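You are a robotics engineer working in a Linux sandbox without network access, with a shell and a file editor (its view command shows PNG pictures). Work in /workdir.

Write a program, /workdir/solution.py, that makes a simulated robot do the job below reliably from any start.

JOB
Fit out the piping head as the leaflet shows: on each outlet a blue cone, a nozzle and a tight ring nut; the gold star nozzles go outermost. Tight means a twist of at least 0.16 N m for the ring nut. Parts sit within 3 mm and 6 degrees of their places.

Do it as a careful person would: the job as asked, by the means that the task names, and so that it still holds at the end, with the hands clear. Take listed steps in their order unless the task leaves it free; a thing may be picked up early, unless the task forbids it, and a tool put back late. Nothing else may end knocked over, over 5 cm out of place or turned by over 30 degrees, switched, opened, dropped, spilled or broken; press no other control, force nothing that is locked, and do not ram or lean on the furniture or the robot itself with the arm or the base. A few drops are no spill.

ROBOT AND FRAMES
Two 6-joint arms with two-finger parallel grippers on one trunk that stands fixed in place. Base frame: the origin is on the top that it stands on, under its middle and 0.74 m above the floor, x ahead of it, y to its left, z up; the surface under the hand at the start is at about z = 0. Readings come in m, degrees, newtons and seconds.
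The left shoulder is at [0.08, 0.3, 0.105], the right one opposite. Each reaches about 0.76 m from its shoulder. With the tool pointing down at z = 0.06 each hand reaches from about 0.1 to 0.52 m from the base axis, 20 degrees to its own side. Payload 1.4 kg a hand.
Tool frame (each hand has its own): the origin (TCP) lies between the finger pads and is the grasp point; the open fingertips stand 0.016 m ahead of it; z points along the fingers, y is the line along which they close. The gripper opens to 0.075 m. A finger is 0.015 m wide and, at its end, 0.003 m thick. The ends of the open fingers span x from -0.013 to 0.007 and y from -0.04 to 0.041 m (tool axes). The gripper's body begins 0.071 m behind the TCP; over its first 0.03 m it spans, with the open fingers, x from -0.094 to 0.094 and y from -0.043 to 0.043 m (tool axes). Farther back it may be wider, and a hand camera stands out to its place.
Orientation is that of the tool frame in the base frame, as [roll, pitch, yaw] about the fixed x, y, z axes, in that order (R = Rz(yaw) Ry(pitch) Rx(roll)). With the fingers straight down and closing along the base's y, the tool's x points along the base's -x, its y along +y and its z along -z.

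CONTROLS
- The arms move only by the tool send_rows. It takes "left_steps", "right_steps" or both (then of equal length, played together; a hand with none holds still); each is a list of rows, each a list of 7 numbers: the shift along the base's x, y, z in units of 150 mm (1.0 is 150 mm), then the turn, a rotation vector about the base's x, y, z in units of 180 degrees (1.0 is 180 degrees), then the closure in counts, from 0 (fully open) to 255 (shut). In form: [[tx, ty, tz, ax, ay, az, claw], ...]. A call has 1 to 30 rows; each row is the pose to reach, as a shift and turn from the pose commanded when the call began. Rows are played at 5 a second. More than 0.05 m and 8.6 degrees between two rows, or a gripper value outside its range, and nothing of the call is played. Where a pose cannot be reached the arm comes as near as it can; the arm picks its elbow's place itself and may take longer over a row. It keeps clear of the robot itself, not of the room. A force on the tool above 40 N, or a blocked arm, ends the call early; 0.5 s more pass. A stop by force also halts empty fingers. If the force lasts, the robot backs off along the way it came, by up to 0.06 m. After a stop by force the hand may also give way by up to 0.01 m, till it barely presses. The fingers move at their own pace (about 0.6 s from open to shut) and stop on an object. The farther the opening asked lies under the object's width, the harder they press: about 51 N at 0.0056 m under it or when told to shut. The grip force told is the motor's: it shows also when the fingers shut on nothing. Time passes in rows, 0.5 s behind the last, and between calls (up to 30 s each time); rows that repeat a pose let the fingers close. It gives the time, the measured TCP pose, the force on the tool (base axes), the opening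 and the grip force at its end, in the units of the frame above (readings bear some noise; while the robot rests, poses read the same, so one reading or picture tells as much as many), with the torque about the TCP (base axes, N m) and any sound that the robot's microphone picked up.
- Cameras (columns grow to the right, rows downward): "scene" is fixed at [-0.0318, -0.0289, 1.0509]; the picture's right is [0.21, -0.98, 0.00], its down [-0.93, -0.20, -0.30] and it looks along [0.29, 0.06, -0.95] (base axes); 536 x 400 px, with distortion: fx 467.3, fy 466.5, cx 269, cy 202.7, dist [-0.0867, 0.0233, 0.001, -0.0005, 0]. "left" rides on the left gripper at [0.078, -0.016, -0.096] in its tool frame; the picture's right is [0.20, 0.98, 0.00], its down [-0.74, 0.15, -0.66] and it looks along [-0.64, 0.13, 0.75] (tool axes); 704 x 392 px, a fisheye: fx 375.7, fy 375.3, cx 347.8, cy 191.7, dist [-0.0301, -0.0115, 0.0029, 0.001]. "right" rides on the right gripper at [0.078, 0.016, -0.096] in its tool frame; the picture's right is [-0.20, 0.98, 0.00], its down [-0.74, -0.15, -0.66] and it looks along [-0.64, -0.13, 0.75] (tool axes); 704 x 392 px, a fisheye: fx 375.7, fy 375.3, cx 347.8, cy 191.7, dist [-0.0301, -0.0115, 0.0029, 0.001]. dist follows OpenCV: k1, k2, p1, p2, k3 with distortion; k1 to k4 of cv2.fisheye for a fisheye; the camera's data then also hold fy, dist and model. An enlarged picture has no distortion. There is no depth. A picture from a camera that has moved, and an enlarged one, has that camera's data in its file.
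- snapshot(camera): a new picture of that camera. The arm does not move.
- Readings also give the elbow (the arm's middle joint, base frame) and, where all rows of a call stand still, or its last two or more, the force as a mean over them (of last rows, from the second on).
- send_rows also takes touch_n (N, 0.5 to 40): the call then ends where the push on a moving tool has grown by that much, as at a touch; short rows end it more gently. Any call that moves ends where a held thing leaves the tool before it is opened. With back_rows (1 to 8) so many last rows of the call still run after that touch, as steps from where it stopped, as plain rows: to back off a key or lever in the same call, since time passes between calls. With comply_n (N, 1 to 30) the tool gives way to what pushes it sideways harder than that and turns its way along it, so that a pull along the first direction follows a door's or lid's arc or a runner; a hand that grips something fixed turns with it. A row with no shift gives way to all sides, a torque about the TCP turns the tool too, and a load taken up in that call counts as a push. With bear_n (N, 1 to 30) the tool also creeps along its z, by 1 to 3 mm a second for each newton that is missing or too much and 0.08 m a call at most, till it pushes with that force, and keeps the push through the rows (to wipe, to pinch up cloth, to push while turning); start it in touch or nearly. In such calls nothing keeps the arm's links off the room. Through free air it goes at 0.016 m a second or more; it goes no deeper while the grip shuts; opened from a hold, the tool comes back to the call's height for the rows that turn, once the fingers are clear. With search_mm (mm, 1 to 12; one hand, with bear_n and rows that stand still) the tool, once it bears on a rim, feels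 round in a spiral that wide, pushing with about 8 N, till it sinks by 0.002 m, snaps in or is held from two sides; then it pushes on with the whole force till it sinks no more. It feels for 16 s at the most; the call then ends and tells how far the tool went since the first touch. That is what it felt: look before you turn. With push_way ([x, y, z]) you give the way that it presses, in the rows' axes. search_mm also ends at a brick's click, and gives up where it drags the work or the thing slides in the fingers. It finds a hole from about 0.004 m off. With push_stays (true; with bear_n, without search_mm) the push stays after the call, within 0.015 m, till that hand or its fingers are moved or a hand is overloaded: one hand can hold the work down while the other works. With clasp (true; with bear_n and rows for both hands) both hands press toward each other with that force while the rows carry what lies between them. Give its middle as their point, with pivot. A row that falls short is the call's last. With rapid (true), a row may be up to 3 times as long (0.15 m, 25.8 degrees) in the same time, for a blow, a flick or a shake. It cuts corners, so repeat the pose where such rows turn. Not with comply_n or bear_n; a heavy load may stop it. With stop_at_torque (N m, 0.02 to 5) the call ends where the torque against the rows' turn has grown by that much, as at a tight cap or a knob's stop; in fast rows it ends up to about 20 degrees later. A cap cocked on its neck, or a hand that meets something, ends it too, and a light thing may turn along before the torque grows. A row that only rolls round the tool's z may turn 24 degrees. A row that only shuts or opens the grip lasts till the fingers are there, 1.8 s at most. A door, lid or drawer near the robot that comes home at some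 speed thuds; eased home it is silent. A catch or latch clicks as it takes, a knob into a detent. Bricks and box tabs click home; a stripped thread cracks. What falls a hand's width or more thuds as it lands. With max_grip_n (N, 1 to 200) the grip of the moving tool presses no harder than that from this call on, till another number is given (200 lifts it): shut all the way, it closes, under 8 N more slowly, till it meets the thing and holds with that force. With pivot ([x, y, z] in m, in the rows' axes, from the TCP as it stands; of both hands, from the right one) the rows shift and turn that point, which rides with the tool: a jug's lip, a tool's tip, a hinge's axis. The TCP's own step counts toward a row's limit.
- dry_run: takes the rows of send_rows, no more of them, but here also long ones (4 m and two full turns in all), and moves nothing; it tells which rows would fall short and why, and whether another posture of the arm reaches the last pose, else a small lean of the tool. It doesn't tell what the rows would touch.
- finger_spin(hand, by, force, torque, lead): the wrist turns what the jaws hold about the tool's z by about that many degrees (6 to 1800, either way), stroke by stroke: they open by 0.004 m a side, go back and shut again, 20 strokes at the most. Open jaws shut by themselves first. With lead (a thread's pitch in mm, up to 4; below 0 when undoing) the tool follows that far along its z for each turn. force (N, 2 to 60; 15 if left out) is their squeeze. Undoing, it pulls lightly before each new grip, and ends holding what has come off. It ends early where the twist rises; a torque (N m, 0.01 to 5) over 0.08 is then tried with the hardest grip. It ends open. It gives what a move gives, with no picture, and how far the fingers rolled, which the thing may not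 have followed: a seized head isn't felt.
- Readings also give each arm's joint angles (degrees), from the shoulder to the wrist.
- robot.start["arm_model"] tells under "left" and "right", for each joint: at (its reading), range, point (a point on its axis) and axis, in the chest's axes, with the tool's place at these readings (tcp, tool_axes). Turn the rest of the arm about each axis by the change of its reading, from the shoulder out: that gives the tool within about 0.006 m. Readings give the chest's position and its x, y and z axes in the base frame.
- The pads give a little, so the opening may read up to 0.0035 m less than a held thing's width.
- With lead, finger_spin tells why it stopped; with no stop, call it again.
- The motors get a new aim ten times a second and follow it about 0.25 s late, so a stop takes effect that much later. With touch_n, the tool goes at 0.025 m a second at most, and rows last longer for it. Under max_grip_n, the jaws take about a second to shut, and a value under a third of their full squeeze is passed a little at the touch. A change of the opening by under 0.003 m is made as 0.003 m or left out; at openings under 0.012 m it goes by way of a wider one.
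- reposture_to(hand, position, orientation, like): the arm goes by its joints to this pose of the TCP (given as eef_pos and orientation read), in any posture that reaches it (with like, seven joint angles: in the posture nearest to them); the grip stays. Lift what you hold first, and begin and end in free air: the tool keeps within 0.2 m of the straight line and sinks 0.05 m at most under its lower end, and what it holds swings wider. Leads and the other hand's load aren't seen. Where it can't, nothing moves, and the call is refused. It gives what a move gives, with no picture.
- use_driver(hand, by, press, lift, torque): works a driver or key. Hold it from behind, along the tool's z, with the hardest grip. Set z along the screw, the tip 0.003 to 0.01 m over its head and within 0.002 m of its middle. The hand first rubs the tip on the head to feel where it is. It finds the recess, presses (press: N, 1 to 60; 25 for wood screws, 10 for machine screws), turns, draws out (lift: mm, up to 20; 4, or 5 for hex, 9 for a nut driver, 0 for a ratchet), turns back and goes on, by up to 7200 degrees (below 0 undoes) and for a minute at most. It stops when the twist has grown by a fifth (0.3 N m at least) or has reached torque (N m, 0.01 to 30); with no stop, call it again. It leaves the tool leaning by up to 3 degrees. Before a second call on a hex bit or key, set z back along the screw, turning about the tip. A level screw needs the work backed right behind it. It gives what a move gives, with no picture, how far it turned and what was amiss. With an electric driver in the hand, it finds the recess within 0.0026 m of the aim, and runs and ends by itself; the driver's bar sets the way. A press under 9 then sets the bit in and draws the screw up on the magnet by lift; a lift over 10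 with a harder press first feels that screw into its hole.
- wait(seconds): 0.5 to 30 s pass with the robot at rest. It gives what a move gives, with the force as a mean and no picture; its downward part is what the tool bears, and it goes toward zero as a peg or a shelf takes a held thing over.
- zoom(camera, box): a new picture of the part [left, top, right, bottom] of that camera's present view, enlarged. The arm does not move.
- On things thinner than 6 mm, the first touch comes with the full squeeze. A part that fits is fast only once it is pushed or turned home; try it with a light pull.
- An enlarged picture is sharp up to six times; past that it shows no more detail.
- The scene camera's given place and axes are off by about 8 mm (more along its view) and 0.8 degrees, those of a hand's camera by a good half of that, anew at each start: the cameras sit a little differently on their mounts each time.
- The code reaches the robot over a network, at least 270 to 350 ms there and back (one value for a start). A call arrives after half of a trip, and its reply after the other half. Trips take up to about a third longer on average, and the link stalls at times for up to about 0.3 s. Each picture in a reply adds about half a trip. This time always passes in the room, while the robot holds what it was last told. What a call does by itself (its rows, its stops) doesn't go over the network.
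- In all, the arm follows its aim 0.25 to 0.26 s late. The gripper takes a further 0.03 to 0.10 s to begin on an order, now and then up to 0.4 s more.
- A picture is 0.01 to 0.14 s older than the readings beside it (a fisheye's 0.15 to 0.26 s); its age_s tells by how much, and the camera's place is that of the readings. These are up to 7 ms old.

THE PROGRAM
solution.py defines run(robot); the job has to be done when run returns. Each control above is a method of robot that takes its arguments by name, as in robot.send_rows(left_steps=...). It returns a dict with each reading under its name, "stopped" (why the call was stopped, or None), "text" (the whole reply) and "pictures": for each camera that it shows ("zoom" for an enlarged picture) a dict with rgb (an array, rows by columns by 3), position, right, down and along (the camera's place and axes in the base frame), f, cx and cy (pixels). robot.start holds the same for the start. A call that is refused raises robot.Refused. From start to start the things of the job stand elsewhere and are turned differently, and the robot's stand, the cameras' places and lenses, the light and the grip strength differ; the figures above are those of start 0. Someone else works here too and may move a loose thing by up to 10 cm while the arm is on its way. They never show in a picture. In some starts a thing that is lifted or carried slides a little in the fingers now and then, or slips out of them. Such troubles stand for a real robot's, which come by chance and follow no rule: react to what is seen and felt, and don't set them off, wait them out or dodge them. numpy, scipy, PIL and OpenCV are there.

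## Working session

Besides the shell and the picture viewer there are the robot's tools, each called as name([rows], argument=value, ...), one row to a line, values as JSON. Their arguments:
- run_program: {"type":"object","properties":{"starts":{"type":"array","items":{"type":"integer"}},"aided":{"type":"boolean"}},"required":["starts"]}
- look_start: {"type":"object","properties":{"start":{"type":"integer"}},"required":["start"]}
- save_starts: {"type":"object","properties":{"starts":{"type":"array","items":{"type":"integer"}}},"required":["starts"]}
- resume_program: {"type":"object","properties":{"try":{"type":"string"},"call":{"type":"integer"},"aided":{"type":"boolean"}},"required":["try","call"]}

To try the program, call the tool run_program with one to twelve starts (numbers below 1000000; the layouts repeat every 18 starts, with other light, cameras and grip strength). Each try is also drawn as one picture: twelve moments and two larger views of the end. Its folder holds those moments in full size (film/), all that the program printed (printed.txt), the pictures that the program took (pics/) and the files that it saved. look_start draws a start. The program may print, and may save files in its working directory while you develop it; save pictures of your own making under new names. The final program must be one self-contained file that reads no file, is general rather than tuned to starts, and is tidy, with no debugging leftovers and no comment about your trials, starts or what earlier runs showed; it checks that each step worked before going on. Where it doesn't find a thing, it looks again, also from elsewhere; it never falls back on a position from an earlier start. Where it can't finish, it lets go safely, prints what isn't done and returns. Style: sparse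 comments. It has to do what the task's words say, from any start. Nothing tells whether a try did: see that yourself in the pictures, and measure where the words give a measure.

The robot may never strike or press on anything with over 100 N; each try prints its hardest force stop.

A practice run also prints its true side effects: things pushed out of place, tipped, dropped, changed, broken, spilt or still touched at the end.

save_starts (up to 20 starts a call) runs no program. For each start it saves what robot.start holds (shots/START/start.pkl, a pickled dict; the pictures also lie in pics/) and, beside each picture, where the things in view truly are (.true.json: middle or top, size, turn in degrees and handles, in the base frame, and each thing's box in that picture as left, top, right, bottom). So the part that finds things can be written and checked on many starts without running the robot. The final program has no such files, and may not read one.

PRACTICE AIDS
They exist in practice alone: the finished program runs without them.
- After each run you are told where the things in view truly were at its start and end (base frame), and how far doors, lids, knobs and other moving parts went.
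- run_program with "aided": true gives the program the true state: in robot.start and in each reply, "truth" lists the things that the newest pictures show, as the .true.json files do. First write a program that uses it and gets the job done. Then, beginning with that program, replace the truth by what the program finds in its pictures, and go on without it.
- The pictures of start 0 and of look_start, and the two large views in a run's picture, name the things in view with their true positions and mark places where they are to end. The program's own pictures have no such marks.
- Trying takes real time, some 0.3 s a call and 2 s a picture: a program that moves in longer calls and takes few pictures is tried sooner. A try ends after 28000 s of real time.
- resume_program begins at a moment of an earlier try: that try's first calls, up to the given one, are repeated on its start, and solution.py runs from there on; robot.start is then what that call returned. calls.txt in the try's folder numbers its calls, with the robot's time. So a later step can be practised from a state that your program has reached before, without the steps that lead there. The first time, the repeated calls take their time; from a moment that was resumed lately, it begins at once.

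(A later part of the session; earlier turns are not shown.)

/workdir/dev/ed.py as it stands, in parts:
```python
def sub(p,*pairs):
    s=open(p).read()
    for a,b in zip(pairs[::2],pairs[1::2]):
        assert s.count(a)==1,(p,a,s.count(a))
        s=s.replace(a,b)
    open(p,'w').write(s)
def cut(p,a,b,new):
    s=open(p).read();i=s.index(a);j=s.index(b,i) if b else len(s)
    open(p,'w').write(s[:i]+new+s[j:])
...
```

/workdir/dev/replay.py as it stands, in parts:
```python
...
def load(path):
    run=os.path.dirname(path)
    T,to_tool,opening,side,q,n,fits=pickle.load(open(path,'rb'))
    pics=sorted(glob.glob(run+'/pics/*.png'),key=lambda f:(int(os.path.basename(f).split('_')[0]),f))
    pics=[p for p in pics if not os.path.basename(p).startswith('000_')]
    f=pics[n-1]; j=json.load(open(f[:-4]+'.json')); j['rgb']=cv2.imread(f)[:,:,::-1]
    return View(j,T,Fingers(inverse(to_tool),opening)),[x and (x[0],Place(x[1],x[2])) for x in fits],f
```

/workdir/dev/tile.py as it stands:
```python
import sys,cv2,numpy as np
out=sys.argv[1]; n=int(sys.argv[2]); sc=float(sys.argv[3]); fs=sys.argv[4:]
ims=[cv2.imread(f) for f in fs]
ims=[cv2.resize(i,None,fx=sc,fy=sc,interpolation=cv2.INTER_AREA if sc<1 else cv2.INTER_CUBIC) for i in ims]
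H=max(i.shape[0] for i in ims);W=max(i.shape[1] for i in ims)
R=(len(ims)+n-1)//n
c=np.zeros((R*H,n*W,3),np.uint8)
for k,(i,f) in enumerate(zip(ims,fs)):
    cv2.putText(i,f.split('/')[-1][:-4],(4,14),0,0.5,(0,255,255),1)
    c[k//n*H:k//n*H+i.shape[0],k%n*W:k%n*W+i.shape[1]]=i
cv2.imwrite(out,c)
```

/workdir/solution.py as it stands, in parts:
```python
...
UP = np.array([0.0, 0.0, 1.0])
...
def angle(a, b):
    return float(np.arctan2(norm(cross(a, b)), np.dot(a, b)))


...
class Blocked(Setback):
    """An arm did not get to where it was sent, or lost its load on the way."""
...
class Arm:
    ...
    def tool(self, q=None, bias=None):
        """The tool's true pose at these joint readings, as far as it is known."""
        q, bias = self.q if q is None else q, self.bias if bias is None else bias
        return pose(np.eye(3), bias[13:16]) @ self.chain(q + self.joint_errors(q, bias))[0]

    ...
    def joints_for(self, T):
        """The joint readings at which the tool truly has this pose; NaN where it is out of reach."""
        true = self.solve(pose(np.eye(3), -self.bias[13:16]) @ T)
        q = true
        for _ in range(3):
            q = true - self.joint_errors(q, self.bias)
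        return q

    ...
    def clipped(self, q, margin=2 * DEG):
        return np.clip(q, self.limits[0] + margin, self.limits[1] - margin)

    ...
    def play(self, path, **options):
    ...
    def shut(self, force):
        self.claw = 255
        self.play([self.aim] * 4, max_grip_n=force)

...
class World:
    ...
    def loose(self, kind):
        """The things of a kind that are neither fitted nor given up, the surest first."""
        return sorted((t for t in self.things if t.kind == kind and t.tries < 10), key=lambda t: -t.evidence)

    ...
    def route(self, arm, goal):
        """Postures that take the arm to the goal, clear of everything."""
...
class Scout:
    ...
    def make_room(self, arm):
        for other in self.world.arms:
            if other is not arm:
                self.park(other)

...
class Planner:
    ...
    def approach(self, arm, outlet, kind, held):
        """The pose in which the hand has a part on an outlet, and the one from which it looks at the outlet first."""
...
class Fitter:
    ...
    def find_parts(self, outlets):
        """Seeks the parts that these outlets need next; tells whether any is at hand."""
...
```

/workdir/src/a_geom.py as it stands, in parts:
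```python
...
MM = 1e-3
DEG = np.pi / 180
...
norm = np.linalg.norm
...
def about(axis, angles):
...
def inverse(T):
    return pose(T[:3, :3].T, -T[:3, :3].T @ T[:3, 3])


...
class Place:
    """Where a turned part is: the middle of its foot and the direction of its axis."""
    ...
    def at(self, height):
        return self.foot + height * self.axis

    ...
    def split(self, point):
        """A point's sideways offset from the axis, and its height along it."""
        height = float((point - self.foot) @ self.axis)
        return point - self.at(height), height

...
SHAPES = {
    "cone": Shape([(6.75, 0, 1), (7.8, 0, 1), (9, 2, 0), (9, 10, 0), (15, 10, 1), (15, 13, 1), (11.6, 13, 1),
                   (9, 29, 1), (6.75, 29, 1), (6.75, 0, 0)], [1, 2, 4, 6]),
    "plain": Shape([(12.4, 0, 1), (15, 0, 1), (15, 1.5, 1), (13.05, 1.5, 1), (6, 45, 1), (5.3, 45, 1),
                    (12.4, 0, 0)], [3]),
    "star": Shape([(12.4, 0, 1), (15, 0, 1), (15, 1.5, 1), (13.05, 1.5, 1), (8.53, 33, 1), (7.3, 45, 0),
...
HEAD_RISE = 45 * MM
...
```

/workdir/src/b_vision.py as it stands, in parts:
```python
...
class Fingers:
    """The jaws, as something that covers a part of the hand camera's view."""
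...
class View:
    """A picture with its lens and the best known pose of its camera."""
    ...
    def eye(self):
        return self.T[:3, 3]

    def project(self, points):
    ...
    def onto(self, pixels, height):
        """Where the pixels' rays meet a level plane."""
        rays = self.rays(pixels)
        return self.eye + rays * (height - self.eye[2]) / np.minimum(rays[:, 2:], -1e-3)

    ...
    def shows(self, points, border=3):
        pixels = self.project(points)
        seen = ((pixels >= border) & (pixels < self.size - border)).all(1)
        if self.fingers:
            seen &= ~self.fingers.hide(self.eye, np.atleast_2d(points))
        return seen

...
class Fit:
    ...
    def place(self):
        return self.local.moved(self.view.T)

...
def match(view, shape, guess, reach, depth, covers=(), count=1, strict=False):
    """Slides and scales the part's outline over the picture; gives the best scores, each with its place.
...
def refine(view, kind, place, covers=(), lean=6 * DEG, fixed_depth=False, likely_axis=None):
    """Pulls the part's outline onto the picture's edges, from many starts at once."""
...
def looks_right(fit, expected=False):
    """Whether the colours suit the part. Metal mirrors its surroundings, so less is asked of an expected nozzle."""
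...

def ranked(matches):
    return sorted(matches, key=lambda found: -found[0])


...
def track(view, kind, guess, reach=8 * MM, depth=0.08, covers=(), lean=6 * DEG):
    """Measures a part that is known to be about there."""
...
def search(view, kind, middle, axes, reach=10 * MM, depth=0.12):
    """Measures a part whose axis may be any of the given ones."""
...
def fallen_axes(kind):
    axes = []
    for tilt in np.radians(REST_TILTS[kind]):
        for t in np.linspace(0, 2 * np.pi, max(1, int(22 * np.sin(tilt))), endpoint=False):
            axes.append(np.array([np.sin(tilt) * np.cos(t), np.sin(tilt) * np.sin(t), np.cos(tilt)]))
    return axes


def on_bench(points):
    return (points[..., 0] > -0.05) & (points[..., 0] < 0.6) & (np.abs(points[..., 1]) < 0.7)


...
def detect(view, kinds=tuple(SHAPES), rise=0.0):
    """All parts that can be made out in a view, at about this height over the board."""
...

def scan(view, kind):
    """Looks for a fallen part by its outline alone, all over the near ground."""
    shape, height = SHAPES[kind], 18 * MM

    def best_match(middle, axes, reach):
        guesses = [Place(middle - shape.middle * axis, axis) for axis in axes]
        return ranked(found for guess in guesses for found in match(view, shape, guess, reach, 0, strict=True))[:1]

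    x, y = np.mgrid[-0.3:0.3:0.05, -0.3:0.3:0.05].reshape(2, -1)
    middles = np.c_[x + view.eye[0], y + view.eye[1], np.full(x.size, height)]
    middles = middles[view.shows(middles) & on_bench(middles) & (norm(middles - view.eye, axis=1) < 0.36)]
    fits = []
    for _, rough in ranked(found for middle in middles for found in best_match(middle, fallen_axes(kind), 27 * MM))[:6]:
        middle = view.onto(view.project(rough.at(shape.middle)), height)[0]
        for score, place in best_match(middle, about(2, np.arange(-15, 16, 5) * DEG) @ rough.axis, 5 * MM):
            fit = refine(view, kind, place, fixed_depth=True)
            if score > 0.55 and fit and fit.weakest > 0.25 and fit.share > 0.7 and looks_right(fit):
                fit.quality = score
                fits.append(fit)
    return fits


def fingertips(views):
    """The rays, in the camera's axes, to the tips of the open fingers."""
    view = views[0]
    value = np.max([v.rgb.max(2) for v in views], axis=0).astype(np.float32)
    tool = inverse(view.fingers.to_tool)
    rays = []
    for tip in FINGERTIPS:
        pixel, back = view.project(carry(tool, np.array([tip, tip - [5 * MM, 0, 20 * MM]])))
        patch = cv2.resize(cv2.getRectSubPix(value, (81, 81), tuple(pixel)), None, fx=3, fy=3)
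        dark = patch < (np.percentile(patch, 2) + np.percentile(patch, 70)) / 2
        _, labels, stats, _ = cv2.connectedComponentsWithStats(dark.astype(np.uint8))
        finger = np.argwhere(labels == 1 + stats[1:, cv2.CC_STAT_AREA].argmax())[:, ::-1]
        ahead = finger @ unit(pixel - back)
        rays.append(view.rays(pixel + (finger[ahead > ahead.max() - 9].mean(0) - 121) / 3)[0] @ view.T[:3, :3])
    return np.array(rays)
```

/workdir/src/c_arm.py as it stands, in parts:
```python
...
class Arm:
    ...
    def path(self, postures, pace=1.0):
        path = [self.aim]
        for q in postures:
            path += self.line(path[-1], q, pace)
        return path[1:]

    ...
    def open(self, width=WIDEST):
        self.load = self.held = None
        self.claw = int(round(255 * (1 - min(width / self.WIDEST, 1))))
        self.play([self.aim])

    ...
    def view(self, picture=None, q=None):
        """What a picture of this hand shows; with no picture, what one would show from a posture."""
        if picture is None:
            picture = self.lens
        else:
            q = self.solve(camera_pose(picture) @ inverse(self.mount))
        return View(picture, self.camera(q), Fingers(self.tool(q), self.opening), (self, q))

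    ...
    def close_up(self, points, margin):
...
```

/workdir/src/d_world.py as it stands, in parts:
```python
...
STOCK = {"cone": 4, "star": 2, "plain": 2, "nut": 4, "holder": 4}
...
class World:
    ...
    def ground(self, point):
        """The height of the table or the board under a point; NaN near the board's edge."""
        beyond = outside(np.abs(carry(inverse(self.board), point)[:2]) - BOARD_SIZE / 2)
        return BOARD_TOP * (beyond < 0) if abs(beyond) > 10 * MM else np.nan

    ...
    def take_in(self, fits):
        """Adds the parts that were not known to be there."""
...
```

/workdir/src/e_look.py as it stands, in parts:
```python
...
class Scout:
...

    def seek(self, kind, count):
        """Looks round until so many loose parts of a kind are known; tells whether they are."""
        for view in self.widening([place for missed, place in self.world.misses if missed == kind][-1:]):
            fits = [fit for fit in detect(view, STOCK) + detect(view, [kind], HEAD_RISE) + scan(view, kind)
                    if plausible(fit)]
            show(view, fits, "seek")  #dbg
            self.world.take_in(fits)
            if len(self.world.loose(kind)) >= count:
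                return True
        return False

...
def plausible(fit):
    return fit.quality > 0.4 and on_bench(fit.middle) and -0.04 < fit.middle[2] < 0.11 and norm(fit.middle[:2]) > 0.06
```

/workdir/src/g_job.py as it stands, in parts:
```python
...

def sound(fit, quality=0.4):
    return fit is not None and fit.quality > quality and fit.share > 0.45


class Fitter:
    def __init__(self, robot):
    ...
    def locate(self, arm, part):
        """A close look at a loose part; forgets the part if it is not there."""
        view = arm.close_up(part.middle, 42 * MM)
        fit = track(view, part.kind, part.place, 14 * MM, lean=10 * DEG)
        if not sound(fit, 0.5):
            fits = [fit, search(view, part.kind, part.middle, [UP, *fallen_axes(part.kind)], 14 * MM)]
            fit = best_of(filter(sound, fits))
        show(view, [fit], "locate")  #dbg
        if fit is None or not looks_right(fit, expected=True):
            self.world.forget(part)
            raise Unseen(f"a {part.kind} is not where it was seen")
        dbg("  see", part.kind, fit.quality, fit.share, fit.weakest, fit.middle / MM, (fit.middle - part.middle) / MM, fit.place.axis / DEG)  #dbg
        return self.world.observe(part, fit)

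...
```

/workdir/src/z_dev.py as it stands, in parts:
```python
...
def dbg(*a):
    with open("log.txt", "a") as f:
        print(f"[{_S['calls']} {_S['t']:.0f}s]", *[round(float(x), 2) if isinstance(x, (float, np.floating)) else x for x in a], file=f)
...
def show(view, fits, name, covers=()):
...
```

```bash
cd /workdir && sed -n 260,400p src/d_world.py; ls runs/033_start1021 | grep -v "^d_\|^ck" ; ls runs/033_start1021 | grep "seek.jpg" | awk -F_ '$2>450 && $2<562' | tr '\n' ' '
```

```text
            self.displace(thing, fit.place)
        sighting = Sighting(fit)
        thing.sightings.append(sighting)
        self.calibrate()
        return sighting.place

    def find_head(self, found):
        """Picks the four evenly spaced outlets from among those seen; tells whether there are such."""
        best, chosen = 0, []
        for a, b in itertools.combinations(sorted(found, key=lambda t: -t.middle[1]), 2):
            if abs(norm(a.middle - b.middle) - 3 * OUTLET_GAP) < 15 * MM:
                spots = np.linspace(a.middle, b.middle, 4)
                row = [min(found, key=lambda t: norm(t.middle - spot)) for spot in spots]
                evidence = sum(t.evidence for t in row)
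                if max(norm(t.middle - spot) for t, spot in zip(row, spots)) < 12 * MM and evidence > best:
                    best, chosen = evidence, row
        if chosen and not self.outlets:
            self.outlets = [Outlet(nozzle) for nozzle in NOZZLES]
        for outlet, seen in zip(self.outlets, chosen):
            self.displace(outlet, seen.place)
            outlet.sightings = seen.sightings
        return bool(chosen)

    def find_board(self, views):
        """Lays the board's rectangle over the ground that has the colour of wood."""
        cell = 4 * MM
        grid = np.stack([*np.meshgrid(np.arange(0, 0.6, cell), np.arange(-0.64, 0.64, cell), indexing="ij")], axis=-1)
        points = np.c_[grid.reshape(-1, 2), np.full(grid[..., 0].size, BOARD_TOP / 2)]
        votes, counts = np.zeros(len(points)), np.zeros(len(points))
        for arm in self.arms:
            cells, warmth = [], []
            for view in (v for v in views if v.source[0] is arm):
                now = arm.view(q=view.source[1])
                seen = np.flatnonzero(now.shows(points) & (unit(points - now.eye)[:, 2] < -0.5))
                u, v = np.round(now.project(points[seen])).astype(int).T
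                rgb = view.rgb[v, u] + 1.0
                cells.append(seen[rgb[:, 0] > 90])
                warmth.append(np.clip(255 * (1 - rgb[:, 2] / rgb[:, 0]), 0, 255)[rgb[:, 0] > 90].astype(np.uint8))
            cells, warmth = np.concatenate(cells), np.concatenate(warmth)
            limit = cv2.threshold(warmth[None], 0, 1, cv2.THRESH_OTSU)[0]
            np.add.at(votes, cells, np.where(warmth > limit, 1, -1))
            np.add.at(counts, cells, 1)
        wood = (votes / (counts + 0.5)).reshape(grid.shape[:2]).astype(np.float32)
        best = -np.inf
        for yaw in np.arange(-12, 12.1, 0.5) * DEG:
            R = about(2, yaw)
            offsets = (np.mgrid[-60:61, -110:111].transpose(1, 2, 0) * cell) @ R[:2, :2]
            plank = np.clip(0.5 - (np.abs(offsets) - BOARD_SIZE / 2).max(-1) / cell, 0, 1).astype(np.float32)
            score = cv2.filter2D(wood, -1, plank, borderType=cv2.BORDER_CONSTANT)
            if score.max() > best:
                best, self.board = score.max(), pose(R, np.r_[points[score.argmax(), :2], 0])

    def from_things(self, points, ignore=()):
        """The distance from each point to the head or the nearest part."""
        gaps = np.full(points.shape[:-1], 0.1)
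        parts = [(t.kind, t.place) for t in self.things + self.outlets if t not in ignore]
        parts += [part for o in self.outlets if o not in ignore for part in o.stack()]
        for kind, place in parts:
            near = (np.abs(points[..., 0] - place.foot[0]) < 0.1) & (np.abs(points[..., 1] - place.foot[1]) < 0.1)
            gaps[near] = np.minimum(gaps[near], from_part(points[near], kind, place))
        if self.head is not None:
            local = carry(inverse(self.head), points) / MM
            for middle, half in ((-30, (152, 32, 17)), (-45, (165, 42, 4))):
                gaps = np.minimum(gaps, outside(np.abs(local - [0, 0, middle]) - half) * MM)
        return gaps

    def from_furniture(self, points):
        """The distance to the table, the board and the leaflet that leans behind it."""
        if self.board is None:
            return np.minimum(points[..., 2] - 0.09, 0.8 * (0.43 + 0.7 * points[..., 2] - points[..., 0]))
        local = carry(inverse(self.board), points)
        board = outside(np.abs(local) - [*BOARD_SIZE / 2, BOARD_TOP])
        leaflet = 0.8 * (BOARD_SIZE[0] / 2 + 0.02 + 0.7 * local[..., 2] - local[..., 0])
        return np.minimum(np.minimum(board, leaflet), points[..., 2])

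    def from_stands(self, points):
        """The distance to the trunk and to the feet of the arms."""
        gaps = [norm(points, axis=-1) - 0.055, norm(points[..., :2], axis=-1) - 0.027]
        for arm in self.arms:
            foot = arm.base * [1, 1, 0]
            gaps += [outside(np.abs(points - foot) - [0.037, 0.1, 0.01]), from_segment(points, foot, arm.base) - 0.04]
        return np.min(gaps, axis=0)

    def from_body(self, arm, q):
        """The gap between the hand and the robot as the robot reckons it: by its readings, with open jaws."""
        T, joints = arm.chain(q)
        spheres = arm.spheres(Arm.WIDEST)
        hand, shoulder, elbow = carry(T, spheres[:, :3]), joints[:, :1], joints[:, 1:2]
        gaps = [from_segment(hand, shoulder, shoulder + share * (elbow - shoulder)) - radius
                for share, radius in ((0.01, 0.045), (0.13, 0.039), (1, 0.029))]
        return (np.min([*gaps, self.from_stands(hand)], axis=0) - spheres[:, 3]).min(1)

    def clearance(self, arm, q, opening, ignore=(), loaded=False):
        """The least gap between the arm and all else, for each of the postures."""
        q = np.atleast_2d(q)
        spheres = arm.spheres(opening)
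        if loaded and arm.load:
            kind, place = arm.load.kind, arm.held
            rims = [circle(place.at(z * MM), place.axis, (r - 4) * MM, 4)
                    for r, low, high in BULK[kind] for z in (low + 3, high - 3)]
            spheres = np.r_[spheres, np.c_[np.vstack(rims), np.full(4 * len(rims), 5 * MM)]]
        joints = arm.chain(q)[1]
        forearm = np.linspace(joints[:, 1], joints[:, 2], 5, axis=1)
        points = np.concatenate([carry(arm.tool(q), spheres[:, :3]), forearm, joints[:, 4:]], axis=1)
        radii = np.r_[spheres[:, 3] + 0.03 * norm(spheres[:, :3], axis=1), np.full(6, 0.05)]
        gaps = np.min([self.from_things(points, ignore), self.from_furniture(points), self.from_stands(points)], axis=0)
        return np.minimum((gaps - radii).min(1), self.from_body(arm, q))

    def route(self, arm, goal):
        """Postures that take the arm to the goal, clear of everything."""
        start = arm.q
        ends = self.clearance(arm, [start, goal], arm.opening, loaded=True)
        rng = np.random.default_rng(0)

        def raised(q, by):
            return arm.clipped(q - by * np.array([0, 0.8, 0.2, 0, 0, 0]), 4 * DEG)

        options = [[]] + [[raised(start, by), raised(goal, by)] for by in np.array([6, 12, 20, 30]) * DEG]
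        for spread in np.linspace(0.1, 0.45, 120):
            tucked = [np.r_[q[0], 0, 1.45, 1.2, 0, q[5]] + rng.normal(0, spread, 6) for q in (start, goal)]
            options.append([raised(q + rng.uniform(0.1, 1) * (t - q), 0) for q, t in zip((start, goal), tucked)])
        best = (-np.inf, None)
        for stops in options:
            postures = [start, *stops, goal]
            path = np.array([q for a, b in zip(postures, postures[1:]) for q in arm.line(a, b, 0.25)])
            places = arm.tool(np.array([start, *path]))[:, :3, 3]
            needed = np.min([np.full(len(path), 22 * MM), *(end - 2 * MM + 0.2 * norm(places[1:] - places[i], axis=1)
                                                            for end, i in zip(ends, (0, -1)))], axis=0)
            spare = ((self.clearance(arm, path, arm.opening, loaded=True) - needed) / np.maximum(needed, 0.01)).min()
            if spare > best[0]:
                best = (spare, postures[1:])
            if spare >= 0:
                break
        dbg("  route", len(best[1]), best[0], ends / MM)  #dbg
        if best[0] < -0.7:
            raise NoWay(f"the {arm.side} arm has no free way")
        return best[1]

calls.txt
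film
film.png
log.txt
pics
printed.txt
rec.pkl
solution.py
d_0456_seek.jpg d_0459_seek.jpg d_0462_seek.jpg d_0465_seek.jpg d_0468_seek.jpg d_0471_seek.jpg d_0474_seek.jpg d_0477_seek.jpg d_0480_seek.jpg d_0483_seek.jpg d_0486_seek.jpg d_0489_seek.jpg d_0492_seek.jpg d_0495_seek.jpg d_0498_seek.jpg d_0501_seek.jpg d_0504_seek.jpg d_0507_seek.jpg d_0512_seek.jpg d_0515_seek.jpg d_0518_seek.jpg d_0521_seek.jpg d_0524_seek.jpg d_0527_seek.jpg d_0530_seek.jpg d_0533_seek.jpg d_0536_seek.jpg d_0539_seek.jpg d_0543_seek.jpg d_0546_seek.jpg d_0549_seek.jpg d_0552_seek.jpg d_0555_seek.jpg d_0558_seek.jpg d_0561_seek.jpg 
```

```bash
cd /workdir && python3 dev/tile.py /tmp/t.png 3 0.75 runs/033_start1021/d_0443_locate.jpg runs/033_start1021/d_045{6,9}_seek.jpg runs/033_start1021/d_046{2,5,8}_seek.jpg runs/033_start1021/d_047{1,4,7}_seek.jpg
```

```text
(no output)
```

View /tmp/t.png

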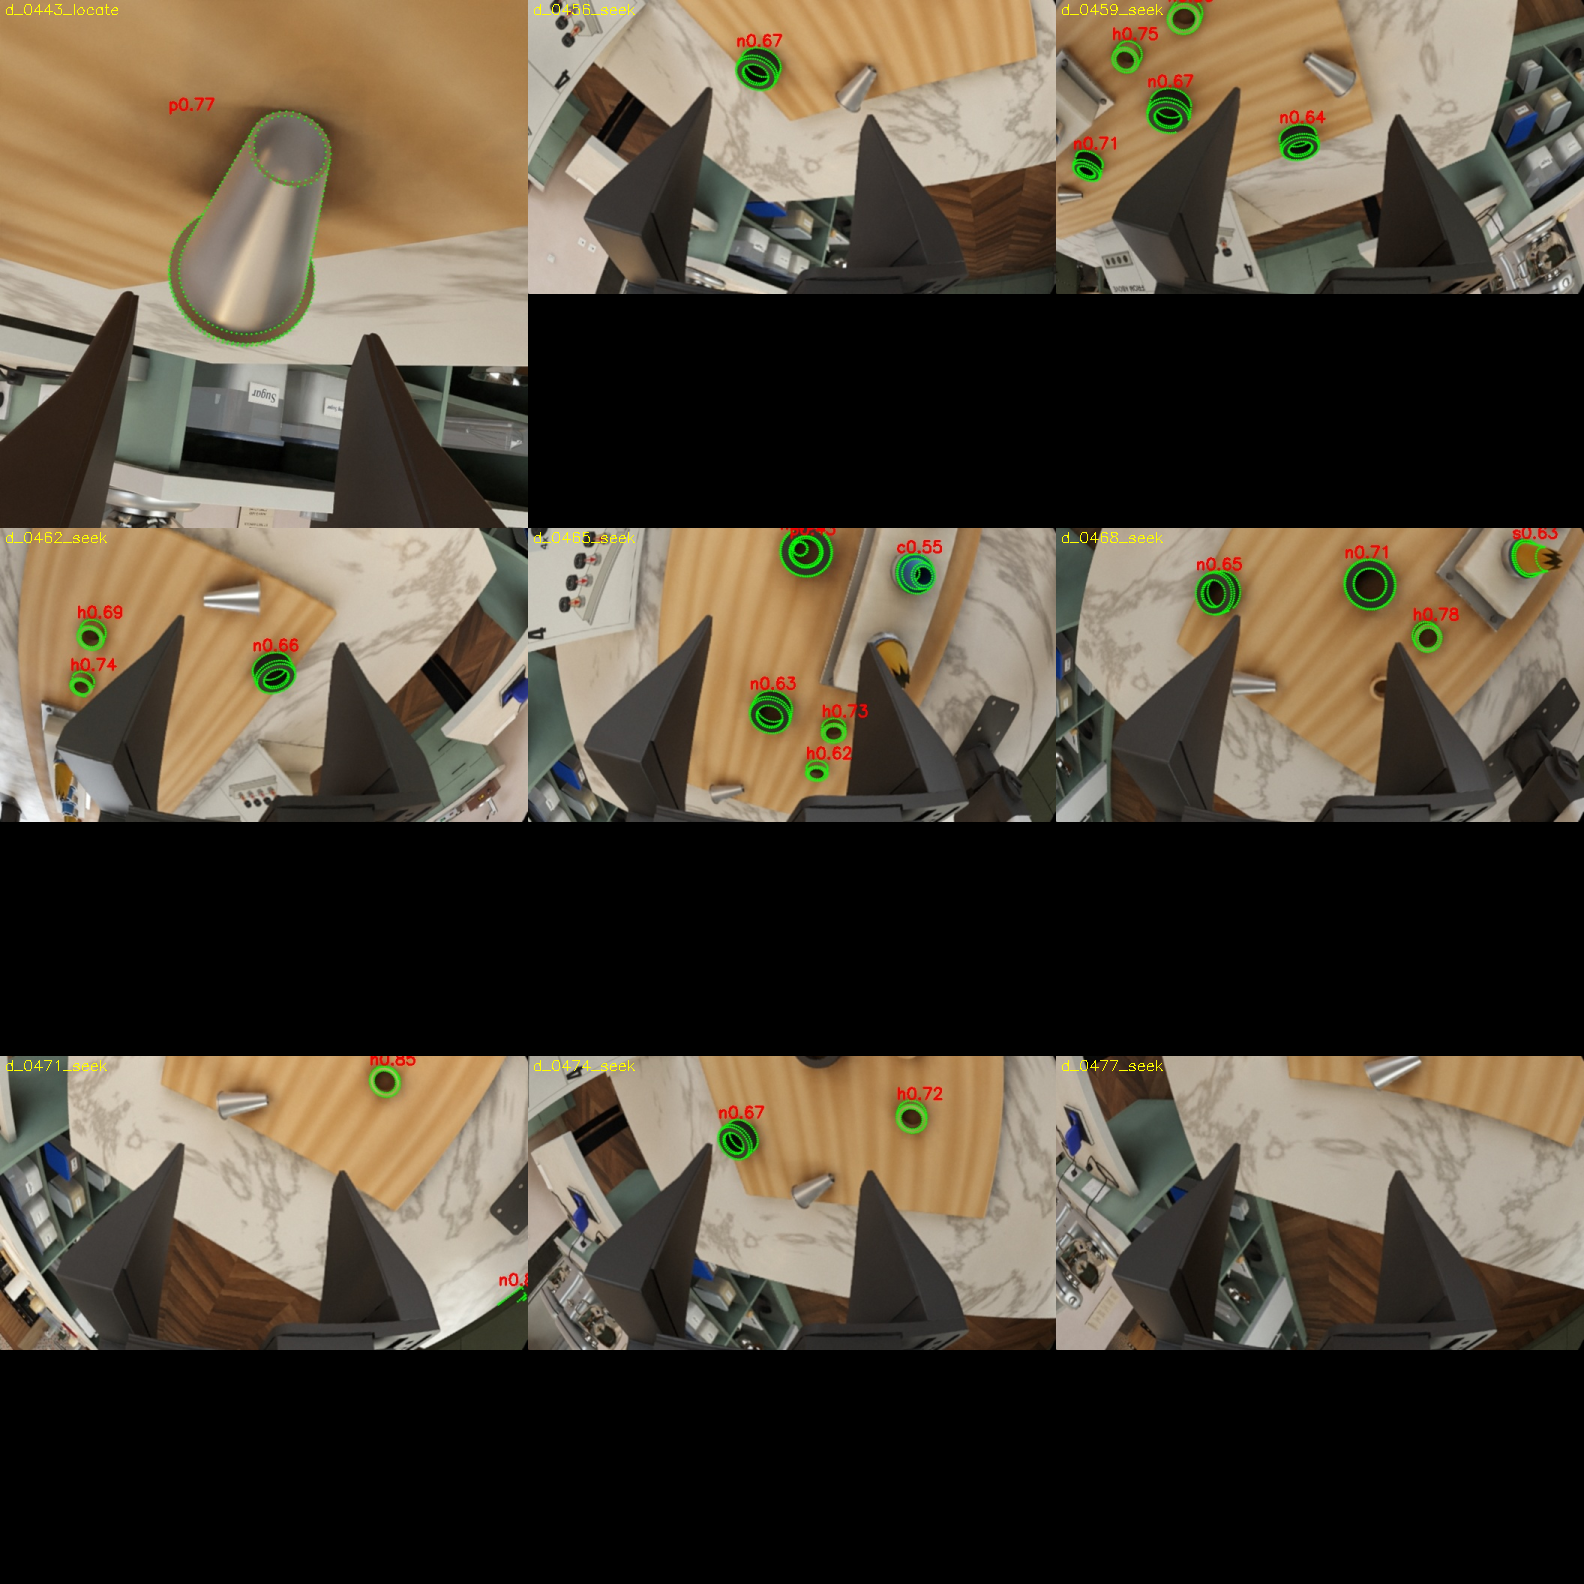

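```bash
cd /workdir && cat /tmp/p1.py; ls runs/033_start1021/pics | head -8; ls runs/033_start1021/pics | wc -l; cat dev/build.py
```

```text
exec(open('/workdir/dev/survey.py').read())
run='031_start1028'
F,S,V=first_round(run);W=F.world;W.sort_out(S);W.find_head(W.loose('outlet'));W.things=[t for k,c in STOCK.items() for t in W.loose(k)[:c]];W.calibrate();W.find_board(V);W.calibrate()
arms={a.side:a for a in F.arms}
num=lambda p:int(os.path.basename(p).split('_')[0])
files=[p for p in sorted(glob.glob(f'/workdir/runs/{run}/pics/*.png'),key=num) if 'zoom' not in p and 399<num(p)<1290]
def getview(p): return arms[p[:-4].split('_')[-1]].view(pic(p))
000_left.json
000_left.png
000_right.json
000_right.png
000_scene.json
000_scene.png
005_left.json
005_left.png
344
import sys,glob,base64,zlib
final='final' in sys.argv
s=''.join(open(f).read() for f in sorted(glob.glob('/workdir/src/[a-y]_*.py')))
if final: s=''.join(l for l in s.splitlines(True) if not l.rstrip().endswith('#dbg')).rstrip()+'\n'
else: s+=''.join(open(f).read() if f.endswith('.py') else 'RESUME=%r\n'%base64.b85encode(zlib.compress(open(f,'rb').read())) for f in sys.argv[1:])+open('/workdir/src/z_dev.py').read()
compile(s,'solution.py','exec');open('/workdir/solution.py','w').write(s);print(len(s.splitlines()),'lines')
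```

```bash
cd /workdir && cat dev/survey.py; cat > /tmp/q1.py <<'E'
import glob,os,pickle,json,re,time
exec(''.join(l for f in sorted(glob.glob('/workdir/src/[a-y]_*.py')) for l in open(f) if not l.rstrip().endswith('#dbg')))
from PIL import Image
np.set_printoptions(precision=1,suppress=True,linewidth=200)
def dview(pk):
    T,to_tool,opening,side,q,n,fits=pickle.load(open(pk,'rb'))
    d=os.path.dirname(pk)
    ps=sorted(glob.glob(d+'/pics/*.png'),key=lambda p:int(os.path.basename(p).split('_')[0]))
    ps=[p for p in ps if not os.path.basename(p).startswith('000_')]
    p=ps[n-1]
    meta=json.load(open(p[:-4]+'.json'));meta['rgb']=np.array(Image.open(p).convert('RGB'))
    return View(meta,T,Fingers(inverse(to_tool),opening)),p
E
cat > /tmp/q2.py <<'E'
exec(open('/tmp/q1.py').read())
shape=SHAPES['plain']
for c in (456,459,462,471,474):
    v,p=dview(f'/workdir/runs/033_start1021/d_0{c}_seek.pkl'); print(c,p,v.eye/MM)
    f=search(v,'plain',np.array([.36,.42,.022]),fallen_axes('plain'),25*MM)
    if not f: print('none'); continue
    print('  search',f.quality,f.weakest,f.middle/MM,f.place.axis,looks_right(f))
    for h in (12,18,24,30):
        m=v.onto(v.project(f.middle),h*MM)[0]
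        print('  h',h,[round(s,2) for s,_ in match(v,shape,Place(m-shape.middle*f.place.axis,f.place.axis),5*MM,0,strict=True)],end='')
    print()
E
python3 /tmp/q2.py
```

```text
# replays the first survey round of a run; caches the sightings
exec(open('/workdir/dev/lib.py').read())
import os,json,glob,copy
def dbg(*a): pass
def pic(p):
    d=json.load(open(p[:-4]+'.json'));d['rgb']=cv2.imread(p)[:,:,::-1].copy();return d
def first_round(run,count=14):
    s=int(run.split('start')[-1])
    class Rb: start=pickle.load(open(f'/workdir/shots/{s}/start.pkl','rb'))
    F=Fitter(Rb);W=F.world;arms={a.side:a for a in F.arms}
    files=[p for p in sorted(glob.glob(f'/workdir/runs/{run}/pics/*.png'),key=lambda p:int(os.path.basename(p).split('_')[0]))[3:]][:count]
    views=[arms[p[:-4].split('_')[-1]].view(pic(p)) for p in files]
    for arm in F.arms:
        W.tips[arm]=fingertips([v for v in views[:14] if v.source[0] is arm]);arm.align_camera(W.tips[arm])
    S=[]
    for i,v in enumerate(views):
        arm,q=v.source;v.T,v.fingers=arm.camera(q),Fingers(arm.tool(q),Arm.WIDEST)
        for f in detect(v):
            if plausible(f): S.append(Sighting(f));S[-1].i=i
        v.levels.clear()
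    return F,S,views
def true_points(s):
    out=[]
    for t in truth(s%18):
        c=np.array(t['centre'])
        if t['name'] in NAMES: out.append((NAMES[t['name']],c))
        elif t['name']=='piping head':
            R=about(2,t['yaw']*DEG)@about(0,t['tilt']*DEG);out+=[('outlet',c+R@np.array([(i-1.5)*.07,0,.024+SHAPES['outlet'].middle])) for i in range(4)]
    return out
def err(kind,p,TP):
    c=[p-x for k,x in TP if k==kind]
    return min(c,key=norm) if c else np.full(3,np.nan)
456 /workdir/runs/033_start1021/pics/507_left.png [290.9 275.7 230.4]
  search 0.5989924401846148 0.45490469010447504 [388.7 431.1  21.7] [-0.8 -0.5 -0.2] True
  h 12 [0.28]  h 18 [0.44]  h 24 [0.53]  h 30 [0.57]
459 /workdir/runs/033_start1021/pics/510_left.png [225.  431.3 218.1]
  search 0.5935885561283386 0.4531678800211829 [387.8 431.6  21.7] [-0.8 -0.5 -0.2] True
  h 12 [0.37]  h 18 [0.46]  h 24 [0.54]  h 30 [0.54]
462 /workdir/runs/033_start1021/pics/514_left.png [304.1 507.7 230.5]
  search 0.3090768046026922 0.07724189634050843 [372.5 436.1   2.3] [-0.2  1.  -0.2] True
  h 12 [-0.09]  h 18 [-0.1]  h 24 [-0.14]  h 30 [-0.12]
471 /workdir/runs/033_start1021/pics/523_left.png [307.3 316.5 258.3]
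  search 0.36789344326427315 0.06490830730061262 [400.4 436.1 -23. ] [ 0.7 -0.7 -0.1] True
  h 12 [-0.08]  h 18 [-0.1]  h 24 [-0.1]  h 30 [-0.11]
474 /workdir/runs/033_start1021/pics/526_left.png [266.7 262.1 247.5]
  search 0.5641281726841428 0.47313065982561225 [390.7 431.8  20.3] [-0.8 -0.5 -0.2] True
  h 12 [0.34]  h 18 [0.52]  h 24 [0.57]  h 30 [0.62]
```

```bash
cd /workdir; ls runs/033_start*/d_*seek.pkl | wc -l; cat > /tmp/q3.py <<'E'
exec(open('/tmp/q1.py').read())
import sys
def cands(view,kind='plain'):
    shape,height=SHAPES[kind],18*MM
    def best_match(middle, axes, reach, depth):
        guesses = [Place(middle - shape.middle * axis, axis) for axis in axes]
        return ranked(found for guess in guesses for found in match(view, shape, guess, reach, depth, strict=True))[:1]
    x, y = np.mgrid[-0.3:0.3:0.05, -0.3:0.3:0.05].reshape(2, -1)
    middles = np.c_[x + view.eye[0], y + view.eye[1], np.full(x.size, height)]
    middles = middles[view.shows(middles) & on_bench(middles) & (norm(middles - view.eye, axis=1) < 0.36)]
    out=[]
    for s0, rough in ranked(found for middle in middles for found in best_match(middle, fallen_axes(kind), 27 * MM,0))[:6]:
        middle = view.onto(view.project(rough.at(shape.middle)), height)[0]
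        row=[s0,middle]
        for depth in (0,0.04):
            r=None
            for score, place in best_match(middle, about(2, np.arange(-15, 16, 5) * DEG) @ rough.axis, 5 * MM,depth):
                fit = refine(view, kind, place, fixed_depth=True)
                if fit: r=(score,fit.quality,fit.weakest,fit.share,looks_right(fit),fit.middle,fit.place.axis)
            row.append(r)
        out.append(row)
    return out
k=int(sys.argv[1]);R={}
for pk in sorted(glob.glob('/workdir/runs/033_start*/d_*seek.pkl'))[k::2]:
    R[pk]=cands(dview(pk)[0])
pickle.dump(R,open(f'/tmp/q3_{k}.pkl','wb'))
E
export OMP_NUM_THREADS=1 OPENBLAS_NUM_THREADS=1; (time python3 /tmp/q3.py 0) 2>&1 | tail -3 & python3 /tmp/q3.py 1; wait
```

```text
225
real	3m50.619s
user	3m46.611s
sys	0m0.957s
```

```bash
cd /workdir && cat > /tmp/q4.py <<'E'
import pickle,re,glob,numpy as np,collections
np.set_printoptions(precision=2,suppress=True,linewidth=200)
R={**pickle.load(open('/tmp/q3_0.pkl','rb')),**pickle.load(open('/tmp/q3_1.pkl','rb'))}
true=collections.defaultdict(list)
for d in glob.glob('/workdir/runs/033_start*'):
    for l in open(d+'/log.txt'):
        m=re.search(r'see plain [\d.]+ [\d.]+ ([\d.]+) \[(.*?)\] \[.*?\] \[(.*?)\]',l)
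        if m and float(m[1])>.4 and float(m[3].split()[2])<20: true[d].append(np.array(m[2].split(),float)/1000)
true['/workdir/runs/033_start1021'].append(np.array([.388,.431,.022]))
rows=[]
for pk,C in R.items():
    d=pk.rsplit('/',1)[0]
    for s0,mid,a,b in C:
        real=any(np.linalg.norm((mid-t)[:2])<.02 for t in true[d])
        rows.append((pk[-27:],real,s0,mid,a,b))
for vi,name in ((4,'d0'),(5,'d.04')):
    for smin,wmin in ((.55,.25),(.5,.25),(.45,.25),(.4,.25),(.55,.35),(.5,.35),(.45,.35),(.4,.35),(.3,.35),(.4,.4),(.3,.4)):
        ok=[r for r in rows if r[vi] and r[vi][0]>smin and r[vi][2]>wmin and r[vi][3]>.7 and r[vi][4]]
        print(name,smin,wmin,'hit views',len({r[0] for r in ok if r[1]}),'phantom views',len({r[0] for r in ok if not r[1]}))
print('views with real cand',len({r[0] for r in rows if r[1]}))
seen=set()
for r in sorted(rows,key=lambda r:r[0]):
    b=r[5]
    if not r[1] and b and b[0]>.4 and b[2]>.3 and b[3]>.7 and b[4] and r[0] not in seen: seen.add(r[0]);print(r[0],np.array(b[:4]),b[5]*1000,b[6])
E
python3 /tmp/q4.py
```

```text
d0 0.55 0.25 hit views 26 phantom views 15
d0 0.5 0.25 hit views 29 phantom views 22
d0 0.45 0.25 hit views 31 phantom views 40
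d0 0.4 0.25 hit views 38 phantom views 50
d0 0.55 0.35 hit views 18 phantom views 3
d0 0.5 0.35 hit views 19 phantom views 4
d0 0.45 0.35 hit views 21 phantom views 4
d0 0.4 0.35 hit views 25 phantom views 4
d0 0.3 0.35 hit views 27 phantom views 4
d0 0.4 0.4 hit views 12 phantom views 1
d0 0.3 0.4 hit views 12 phantom views 1
d.04 0.55 0.25 hit views 28 phantom views 20
d.04 0.5 0.25 hit views 33 phantom views 28
d.04 0.45 0.25 hit views 39 phantom views 50
d.04 0.4 0.25 hit views 42 phantom views 60
d.04 0.55 0.35 hit views 15 phantom views 2
d.04 0.5 0.35 hit views 16 phantom views 2
d.04 0.45 0.35 hit views 18 phantom views 2
d.04 0.4 0.35 hit views 19 phantom views 2
d.04 0.3 0.35 hit views 19 phantom views 2
d.04 0.4 0.4 hit views 9 phantom views 0
d.04 0.3 0.4 hit views 9 phantom views 0
views with real cand 61
3_start1013/d_0450_seek.pkl [0.53 0.32 0.3  1.  ] [ 463.3  -228.95   21.55] [ 0.53 -0.84 -0.1 ]
3_start1013/d_0536_seek.pkl [0.49 0.39 0.35 0.74] [ 242.84 -411.94    7.79] [-0.89 -0.38 -0.27]
3_start1015/d_0357_seek.pkl [0.59 0.36 0.33 1.  ] [495.93 121.99  26.15] [ 0.56  0.79 -0.24]
3_start1015/d_0451_seek.pkl [0.47 0.36 0.31 1.  ] [496.3   73.87  27.82] [ 0.73 -0.59 -0.34]
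3_start1015/d_0466_seek.pkl [0.61 0.41 0.34 1.  ] [496.37 123.15  25.33] [ 0.53  0.81 -0.24]
3_start1015/d_0521_seek.pkl [0.65 0.38 0.31 0.87] [431.72 322.48   7.27] [ 0.64 -0.76 -0.11]
3_start1015/d_0567_seek.pkl [0.73 0.44 0.35 1.  ] [483.42  52.12  26.29] [ 0.04 -0.97 -0.23]
3_start1015/d_0580_seek.pkl [0.67 0.4  0.34 1.  ] [491.19 129.82  26.36] [ 0.33  0.92 -0.21]
3_start1015/d_0607_seek.pkl [0.6  0.36 0.33 1.  ] [490.35 132.85  27.24] [ 0.28  0.95 -0.13]
3_start1015/d_0646_seek.pkl [0.71 0.42 0.37 1.  ] [478.47  46.29  26.49] [ 0.04 -0.99 -0.12]
3_start1015/d_0696_seek.pkl [0.58 0.4  0.35 0.82] [ 262.91 -311.39    7.99] [-0.93 -0.22 -0.31]
3_start1015/d_0709_seek.pkl [0.64 0.51 0.4  1.  ] [35.06 -6.25 28.92] [-0.99 -0.03 -0.16]
3_start1021/d_0549_seek.pkl [0.45 0.36 0.32 0.86] [269.66 273.9   20.85] [-0.54 -0.83 -0.15]
```

```bash
cd /workdir; cat >> /tmp/q4.py <<'E'
print()
for smin in (.3,.35,.4,.45,.5):
  for wmin in (0,.15,.2):
    hits=0;n=0;rank=collections.Counter()
    for pk,C in R.items():
        d=pk.rsplit('/',1)[0];kept=[]
        for b in sorted([c[3] for c in C if c[3]],key=lambda b:-b[0]):
            if b[0]>smin and b[2]>wmin and b[3]>.7 and all(np.linalg.norm((b[5]-k[5])[:2])>.02 for k in kept): kept.append(b)
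        n+=len(kept[:3])
        for i,b in enumerate(kept):
            if any(np.linalg.norm((b[5]-t)[:2])<.02 for t in true[d]): rank[i]+=1;break
    print(smin,wmin,'zooms/view %.2f'%(n/len(R)),sorted(rank.items()))
E
python3 /tmp/q4.py | tail -15
```

```text
0.3 0 zooms/view 2.39 [(0, 35), (1, 13), (2, 1), (4, 1)]
0.3 0.15 zooms/view 2.17 [(0, 36), (1, 12), (2, 1), (3, 1)]
0.3 0.2 zooms/view 1.26 [(0, 38), (1, 11)]
0.35 0 zooms/view 2.00 [(0, 35), (1, 13), (2, 1)]
0.35 0.15 zooms/view 1.88 [(0, 36), (1, 12), (2, 1)]
0.35 0.2 zooms/view 1.17 [(0, 38), (1, 9)]
0.4 0 zooms/view 1.41 [(0, 35), (1, 9)]
0.4 0.15 zooms/view 1.34 [(0, 36), (1, 8)]
0.4 0.2 zooms/view 0.92 [(0, 37), (1, 6)]
0.45 0 zooms/view 0.91 [(0, 34), (1, 6)]
0.45 0.15 zooms/view 0.88 [(0, 34), (1, 6)]
0.45 0.2 zooms/view 0.67 [(0, 34), (1, 6)]
0.5 0 zooms/view 0.47 [(0, 28), (1, 4)]
0.5 0.15 zooms/view 0.47 [(0, 28), (1, 4)]
0.5 0.2 zooms/view 0.40 [(0, 28), (1, 4)]
```

```bash
cd /workdir && cat dev/ed.py && cat > /tmp/e1.py <<'E'
exec(open('/workdir/dev/ed.py').read())
cut(B,'def scan(view, kind):','def fingertips(views):','''def scan(view, kind):
    """The likeliest places of a fallen part, going by its outline alone, all over the near ground."""
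    shape, height = SHAPES[kind], 18 * MM

    def best_match(middle, axes, reach, depth):
        guesses = [Place(middle - shape.middle * axis, axis) for axis in axes]
        return ranked(found for guess in guesses for found in match(view, shape, guess, reach, depth, strict=True))[:1]

    def closer(place):
        middle = view.onto(view.project(place.at(shape.middle)), height)[0]
        return best_match(middle, about(2, np.arange(-15, 16, 5) * DEG) @ place.axis, 5 * MM, 0.04)

    x, y = np.mgrid[-0.3:0.3:0.05, -0.3:0.3:0.05].reshape(2, -1)
    middles = np.c_[x + view.eye[0], y + view.eye[1], np.full(x.size, height)]
    middles = middles[view.shows(middles) & on_bench(middles) & (norm(middles - view.eye, axis=1) < 0.36)]
    rough = ranked(found for middle in middles for found in best_match(middle, fallen_axes(kind), 27 * MM, 0))
    places = []
    for score, place in ranked(found for _, place in rough[:6] for found in closer(place)):
        if score > 0.33 and all(norm(place.foot - other.foot) > 15 * MM for other in places):
            places.append(place)
    return places[:3]


''')
sub(B,'''def ranked(matches):''','''def sound(fit, quality=0.4):
    return fit is not None and fit.quality > quality and fit.share > 0.45


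def ranked(matches):''')
sub(G,'''def sound(fit, quality=0.4):
    return fit is not None and fit.quality > quality and fit.share > 0.45


''','',
'if fit is None or not looks_right(fit, expected=True):','if fit is None or fit.weakest < 0.2 or not looks_right(fit, expected=True):')
sub(E,'''            fits = [fit for fit in detect(view, STOCK) + detect(view, [kind], HEAD_RISE) + scan(view, kind)
                    if plausible(fit)]
            show(view, fits, "seek")  #dbg
            self.world.take_in(fits)
''','''            fits = detect(view, STOCK) + detect(view, [kind], HEAD_RISE)
            show(view, fits, "seek")  #dbg
            self.world.take_in(fit for fit in [*self.fallen(view, kind), *fits] if plausible(fit))
''','''    def seek(self, kind, count):''','''    def fallen(self, view, kind):
        """Yields the fallen parts of a kind that a view hints at and a close look bears out."""
        for place in scan(view, kind):
            close = view.source[0].close_up(place.at(SHAPES[kind].middle), 38 * MM)
            fit = track(close, kind, place, lean=15 * DEG)
            show(close, [fit], "confirm")  #dbg
            if fit: dbg("  confirm", fit.quality, fit.share, fit.weakest, fit.middle / MM, looks_right(fit))  #dbg
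            if sound(fit, 0.45) and fit.weakest > 0.35 and looks_right(fit):
                yield fit

    def seek(self, kind, count):''')
E
python3 /tmp/e1.py && python3 dev/build.py final && python3 dev/lint.py; grep -n "def fallen" -A24 src/e_look.py
```

```text
def sub(p,*pairs):
    s=open(p).read()
    for a,b in zip(pairs[::2],pairs[1::2]):
        assert s.count(a)==1,(p,a,s.count(a))
        s=s.replace(a,b)
    open(p,'w').write(s)
def cut(p,a,b,new):
    s=open(p).read();i=s.index(a);j=s.index(b,i) if b else len(s)
    open(p,'w').write(s[:i]+new+s[j:])
A,B,C,D,E,F,G=('/workdir/src/%s.py'%n for n in 'a_geom b_vision c_arm d_world e_look f_plan g_job'.split())
2100 lines
long [] trailing []
leftovers []
unused ['run']
# ---------------------------------------------------------------- geometry
# The height of each part's foot over its outlet's top, once it is home.
# ---------------------------------------------------------------- vision
# One unit of each of the five moves shifts the outline by about a millimetre.
# ---------------------------------------------------------------- arms
# Expected errors of: joint zeros, joint gains, wrist sag, stand, camera place and camera axes.
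# ---------------------------------------------------------------- what is where
# Each thing's bulk as cylinders: radius, bottom and top in mm.
# ---------------------------------------------------------------- looking round
# ---------------------------------------------------------------- choosing grasps
# At this lean the wrist is over the nut, and the backs of the fingers pass the next nozzle.
# Over the outlet's top: where a part's foot comes to rest, where it begins to go on, and where it is clear.
# The tilts at which a part can be let go on the board, each with the tilt at which it comes to rest.
# Ever bolder terms for a grasp: the margin kept to the robot's body, and how far short the ground may stop the hand.
# ---------------------------------------------------------------- the job
# The wrist's friction reads as up to about 0.2 N m, so this much leaves well over 0.16 N m on the nut.
blank runs [] headers [3, 3, 3, 3, 3, 3, 3]
108:    def fallen(self, view, kind):
109-        """Yields the fallen parts of a kind that a view hints at and a close look bears out."""
110-        for place in scan(view, kind):
111-            close = view.source[0].close_up(place.at(SHAPES[kind].middle), 38 * MM)
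112-            fit = track(close, kind, place, lean=15 * DEG)
113-            show(close, [fit], "confirm")  #dbg
114-            if fit: dbg("  confirm", fit.quality, fit.share, fit.weakest, fit.middle / MM, looks_right(fit))  #dbg
115-            if sound(fit, 0.45) and fit.weakest > 0.35 and looks_right(fit):
116-                yield fit
117-
118-    def seek(self, kind, count):
119-        """Looks round until so many loose parts of a kind are known; tells whether they are."""
120-        for view in self.widening([place for missed, place in self.world.misses if missed == kind][-1:]):
121-            fits = detect(view, STOCK) + detect(view, [kind], HEAD_RISE)
122-            show(view, fits, "seek")  #dbg
123-            self.world.take_in(fit for fit in [*self.fallen(view, kind), *fits] if plausible(fit))
124-            if len(self.world.loose(kind)) >= count:
125-                return True
126-        return False
127-
128-    def seek_head(self):
129-        """Finds the head anew, by its outlets or by what is on them."""
130-        world, sightings = self.world, []
131-        for view in self.widening([outlet.middle for outlet in world.outlets]):
132-            fits = [outlet_under(fit) for fit in detect(view, SEAT, HEAD_RISE)] + detect(view, ["outlet"])
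```

```bash
cd /workdir && cat > /tmp/e2.py <<'E'
exec(open('/workdir/dev/ed.py').read())
sub(E,'''            fits = detect(view, STOCK) + detect(view, [kind], HEAD_RISE)
            show(view, fits, "seek")  #dbg
            self.world.take_in(fit for fit in [*self.fallen(view, kind), *fits] if plausible(fit))
''','''            fits = [*detect(view, STOCK), *detect(view, [kind], HEAD_RISE), *self.fallen(view, kind)]
            show(view, fits, "seek")  #dbg
            self.world.take_in(sorted(filter(plausible, fits), key=lambda fit: -fit.quality))
''')
E
python3 /tmp/e2.py
python3 - <<'E'
import json,glob,numpy as np
fs=sorted(glob.glob('/workdir/runs/033_start1021/pics/*.json'),key=lambda p:int(p.split('/')[-1].split('_')[0]))
fs=[f for f in fs if 'true' not in f]
for f in fs[17:21]:
    d=json.load(open(f));print(f[-14:],{k:d[k] for k in d if k in('along','f','cx','cy','width','height','position')})
cs=[(json.load(open(f))['cx'],json.load(open(f))['cy'],json.load(open(f))['f']) for f in fs if 'zoom' in f]
print(np.min(cs,0),np.max(cs,0))
E
```

```text
/063_left.json {'position': [0.2199, 0.3609, 0.1746], 'along': [0.5329, 0.4369, -0.7246], 'f': 375.7, 'cx': 347.8, 'cy': 191.7}
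/064_zoom.json {'position': [0.2199, 0.3609, 0.1746], 'along': [0.533, 0.4369, -0.7246], 'f': 1220.6, 'cx': 347.2, 'cy': 712.1}
/069_zoom.json {'position': [0.2235, 0.3618, 0.1568], 'along': [0.5234, 0.4315, -0.7347], 'f': 1089.7, 'cx': 344.1, 'cy': 630.8}
/081_zoom.json {'position': [0.2236, 0.3589, 0.1818], 'along': [0.5299, 0.433, -0.7292], 'f': 1196.4, 'cx': 323.3, 'cy': 547.8}
[295.3 403.5 756.5] [ 471.   770.3 1360.8]
```

```bash
cd /workdir && cat > dev/xdrop.py <<'E'
CAP = 2300
_mount, _advance, _dropped = Fitter.mount, Fitter.advance, []
def _dropping(self, arm, outlet):
    kind = arm.load.kind
    if (kind, outlet) in _dropped or sum(k == kind for k, _ in _dropped) >= 1 + (kind == "plain"):
        return _mount(self, arm, outlet)
    _dropped.append((kind, outlet))
    rng = np.random.default_rng(int(abs(arm.q.sum()) * 1e5))
    goal = arm.joints_for(self.planner.approach(arm, outlet, kind, arm.held)[1])
    self.scout.make_room(arm)
    path = arm.path(self.world.route(arm, arm.clipped(goal)), 0.7)
    arm.play(path[:1 + int(len(path) * rng.uniform(0.1, 0.6))])
    part = arm.load
    dbg("DROP", kind, "at", arm.tool()[:3, 3] / MM)
    arm.open(); arm.shut(15); arm.load = part
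    raise Blocked("practice drop " + kind)
def _until_nuts(self):
    if any(k == "nut" for k, _ in _dropped):
        self.find_parts([o for o in self.world.outlets if o.filled == 2])
        for t in self.world.loose("nut"): dbg("NUT", t.middle / MM, angle(t.place.axis, UP) / DEG)
        return False
    return _advance(self)
Fitter.mount, Fitter.advance = _dropping, _until_nuts
E
python3 dev/build.py dev/xdrop.py
```

```text
2222 lines
```

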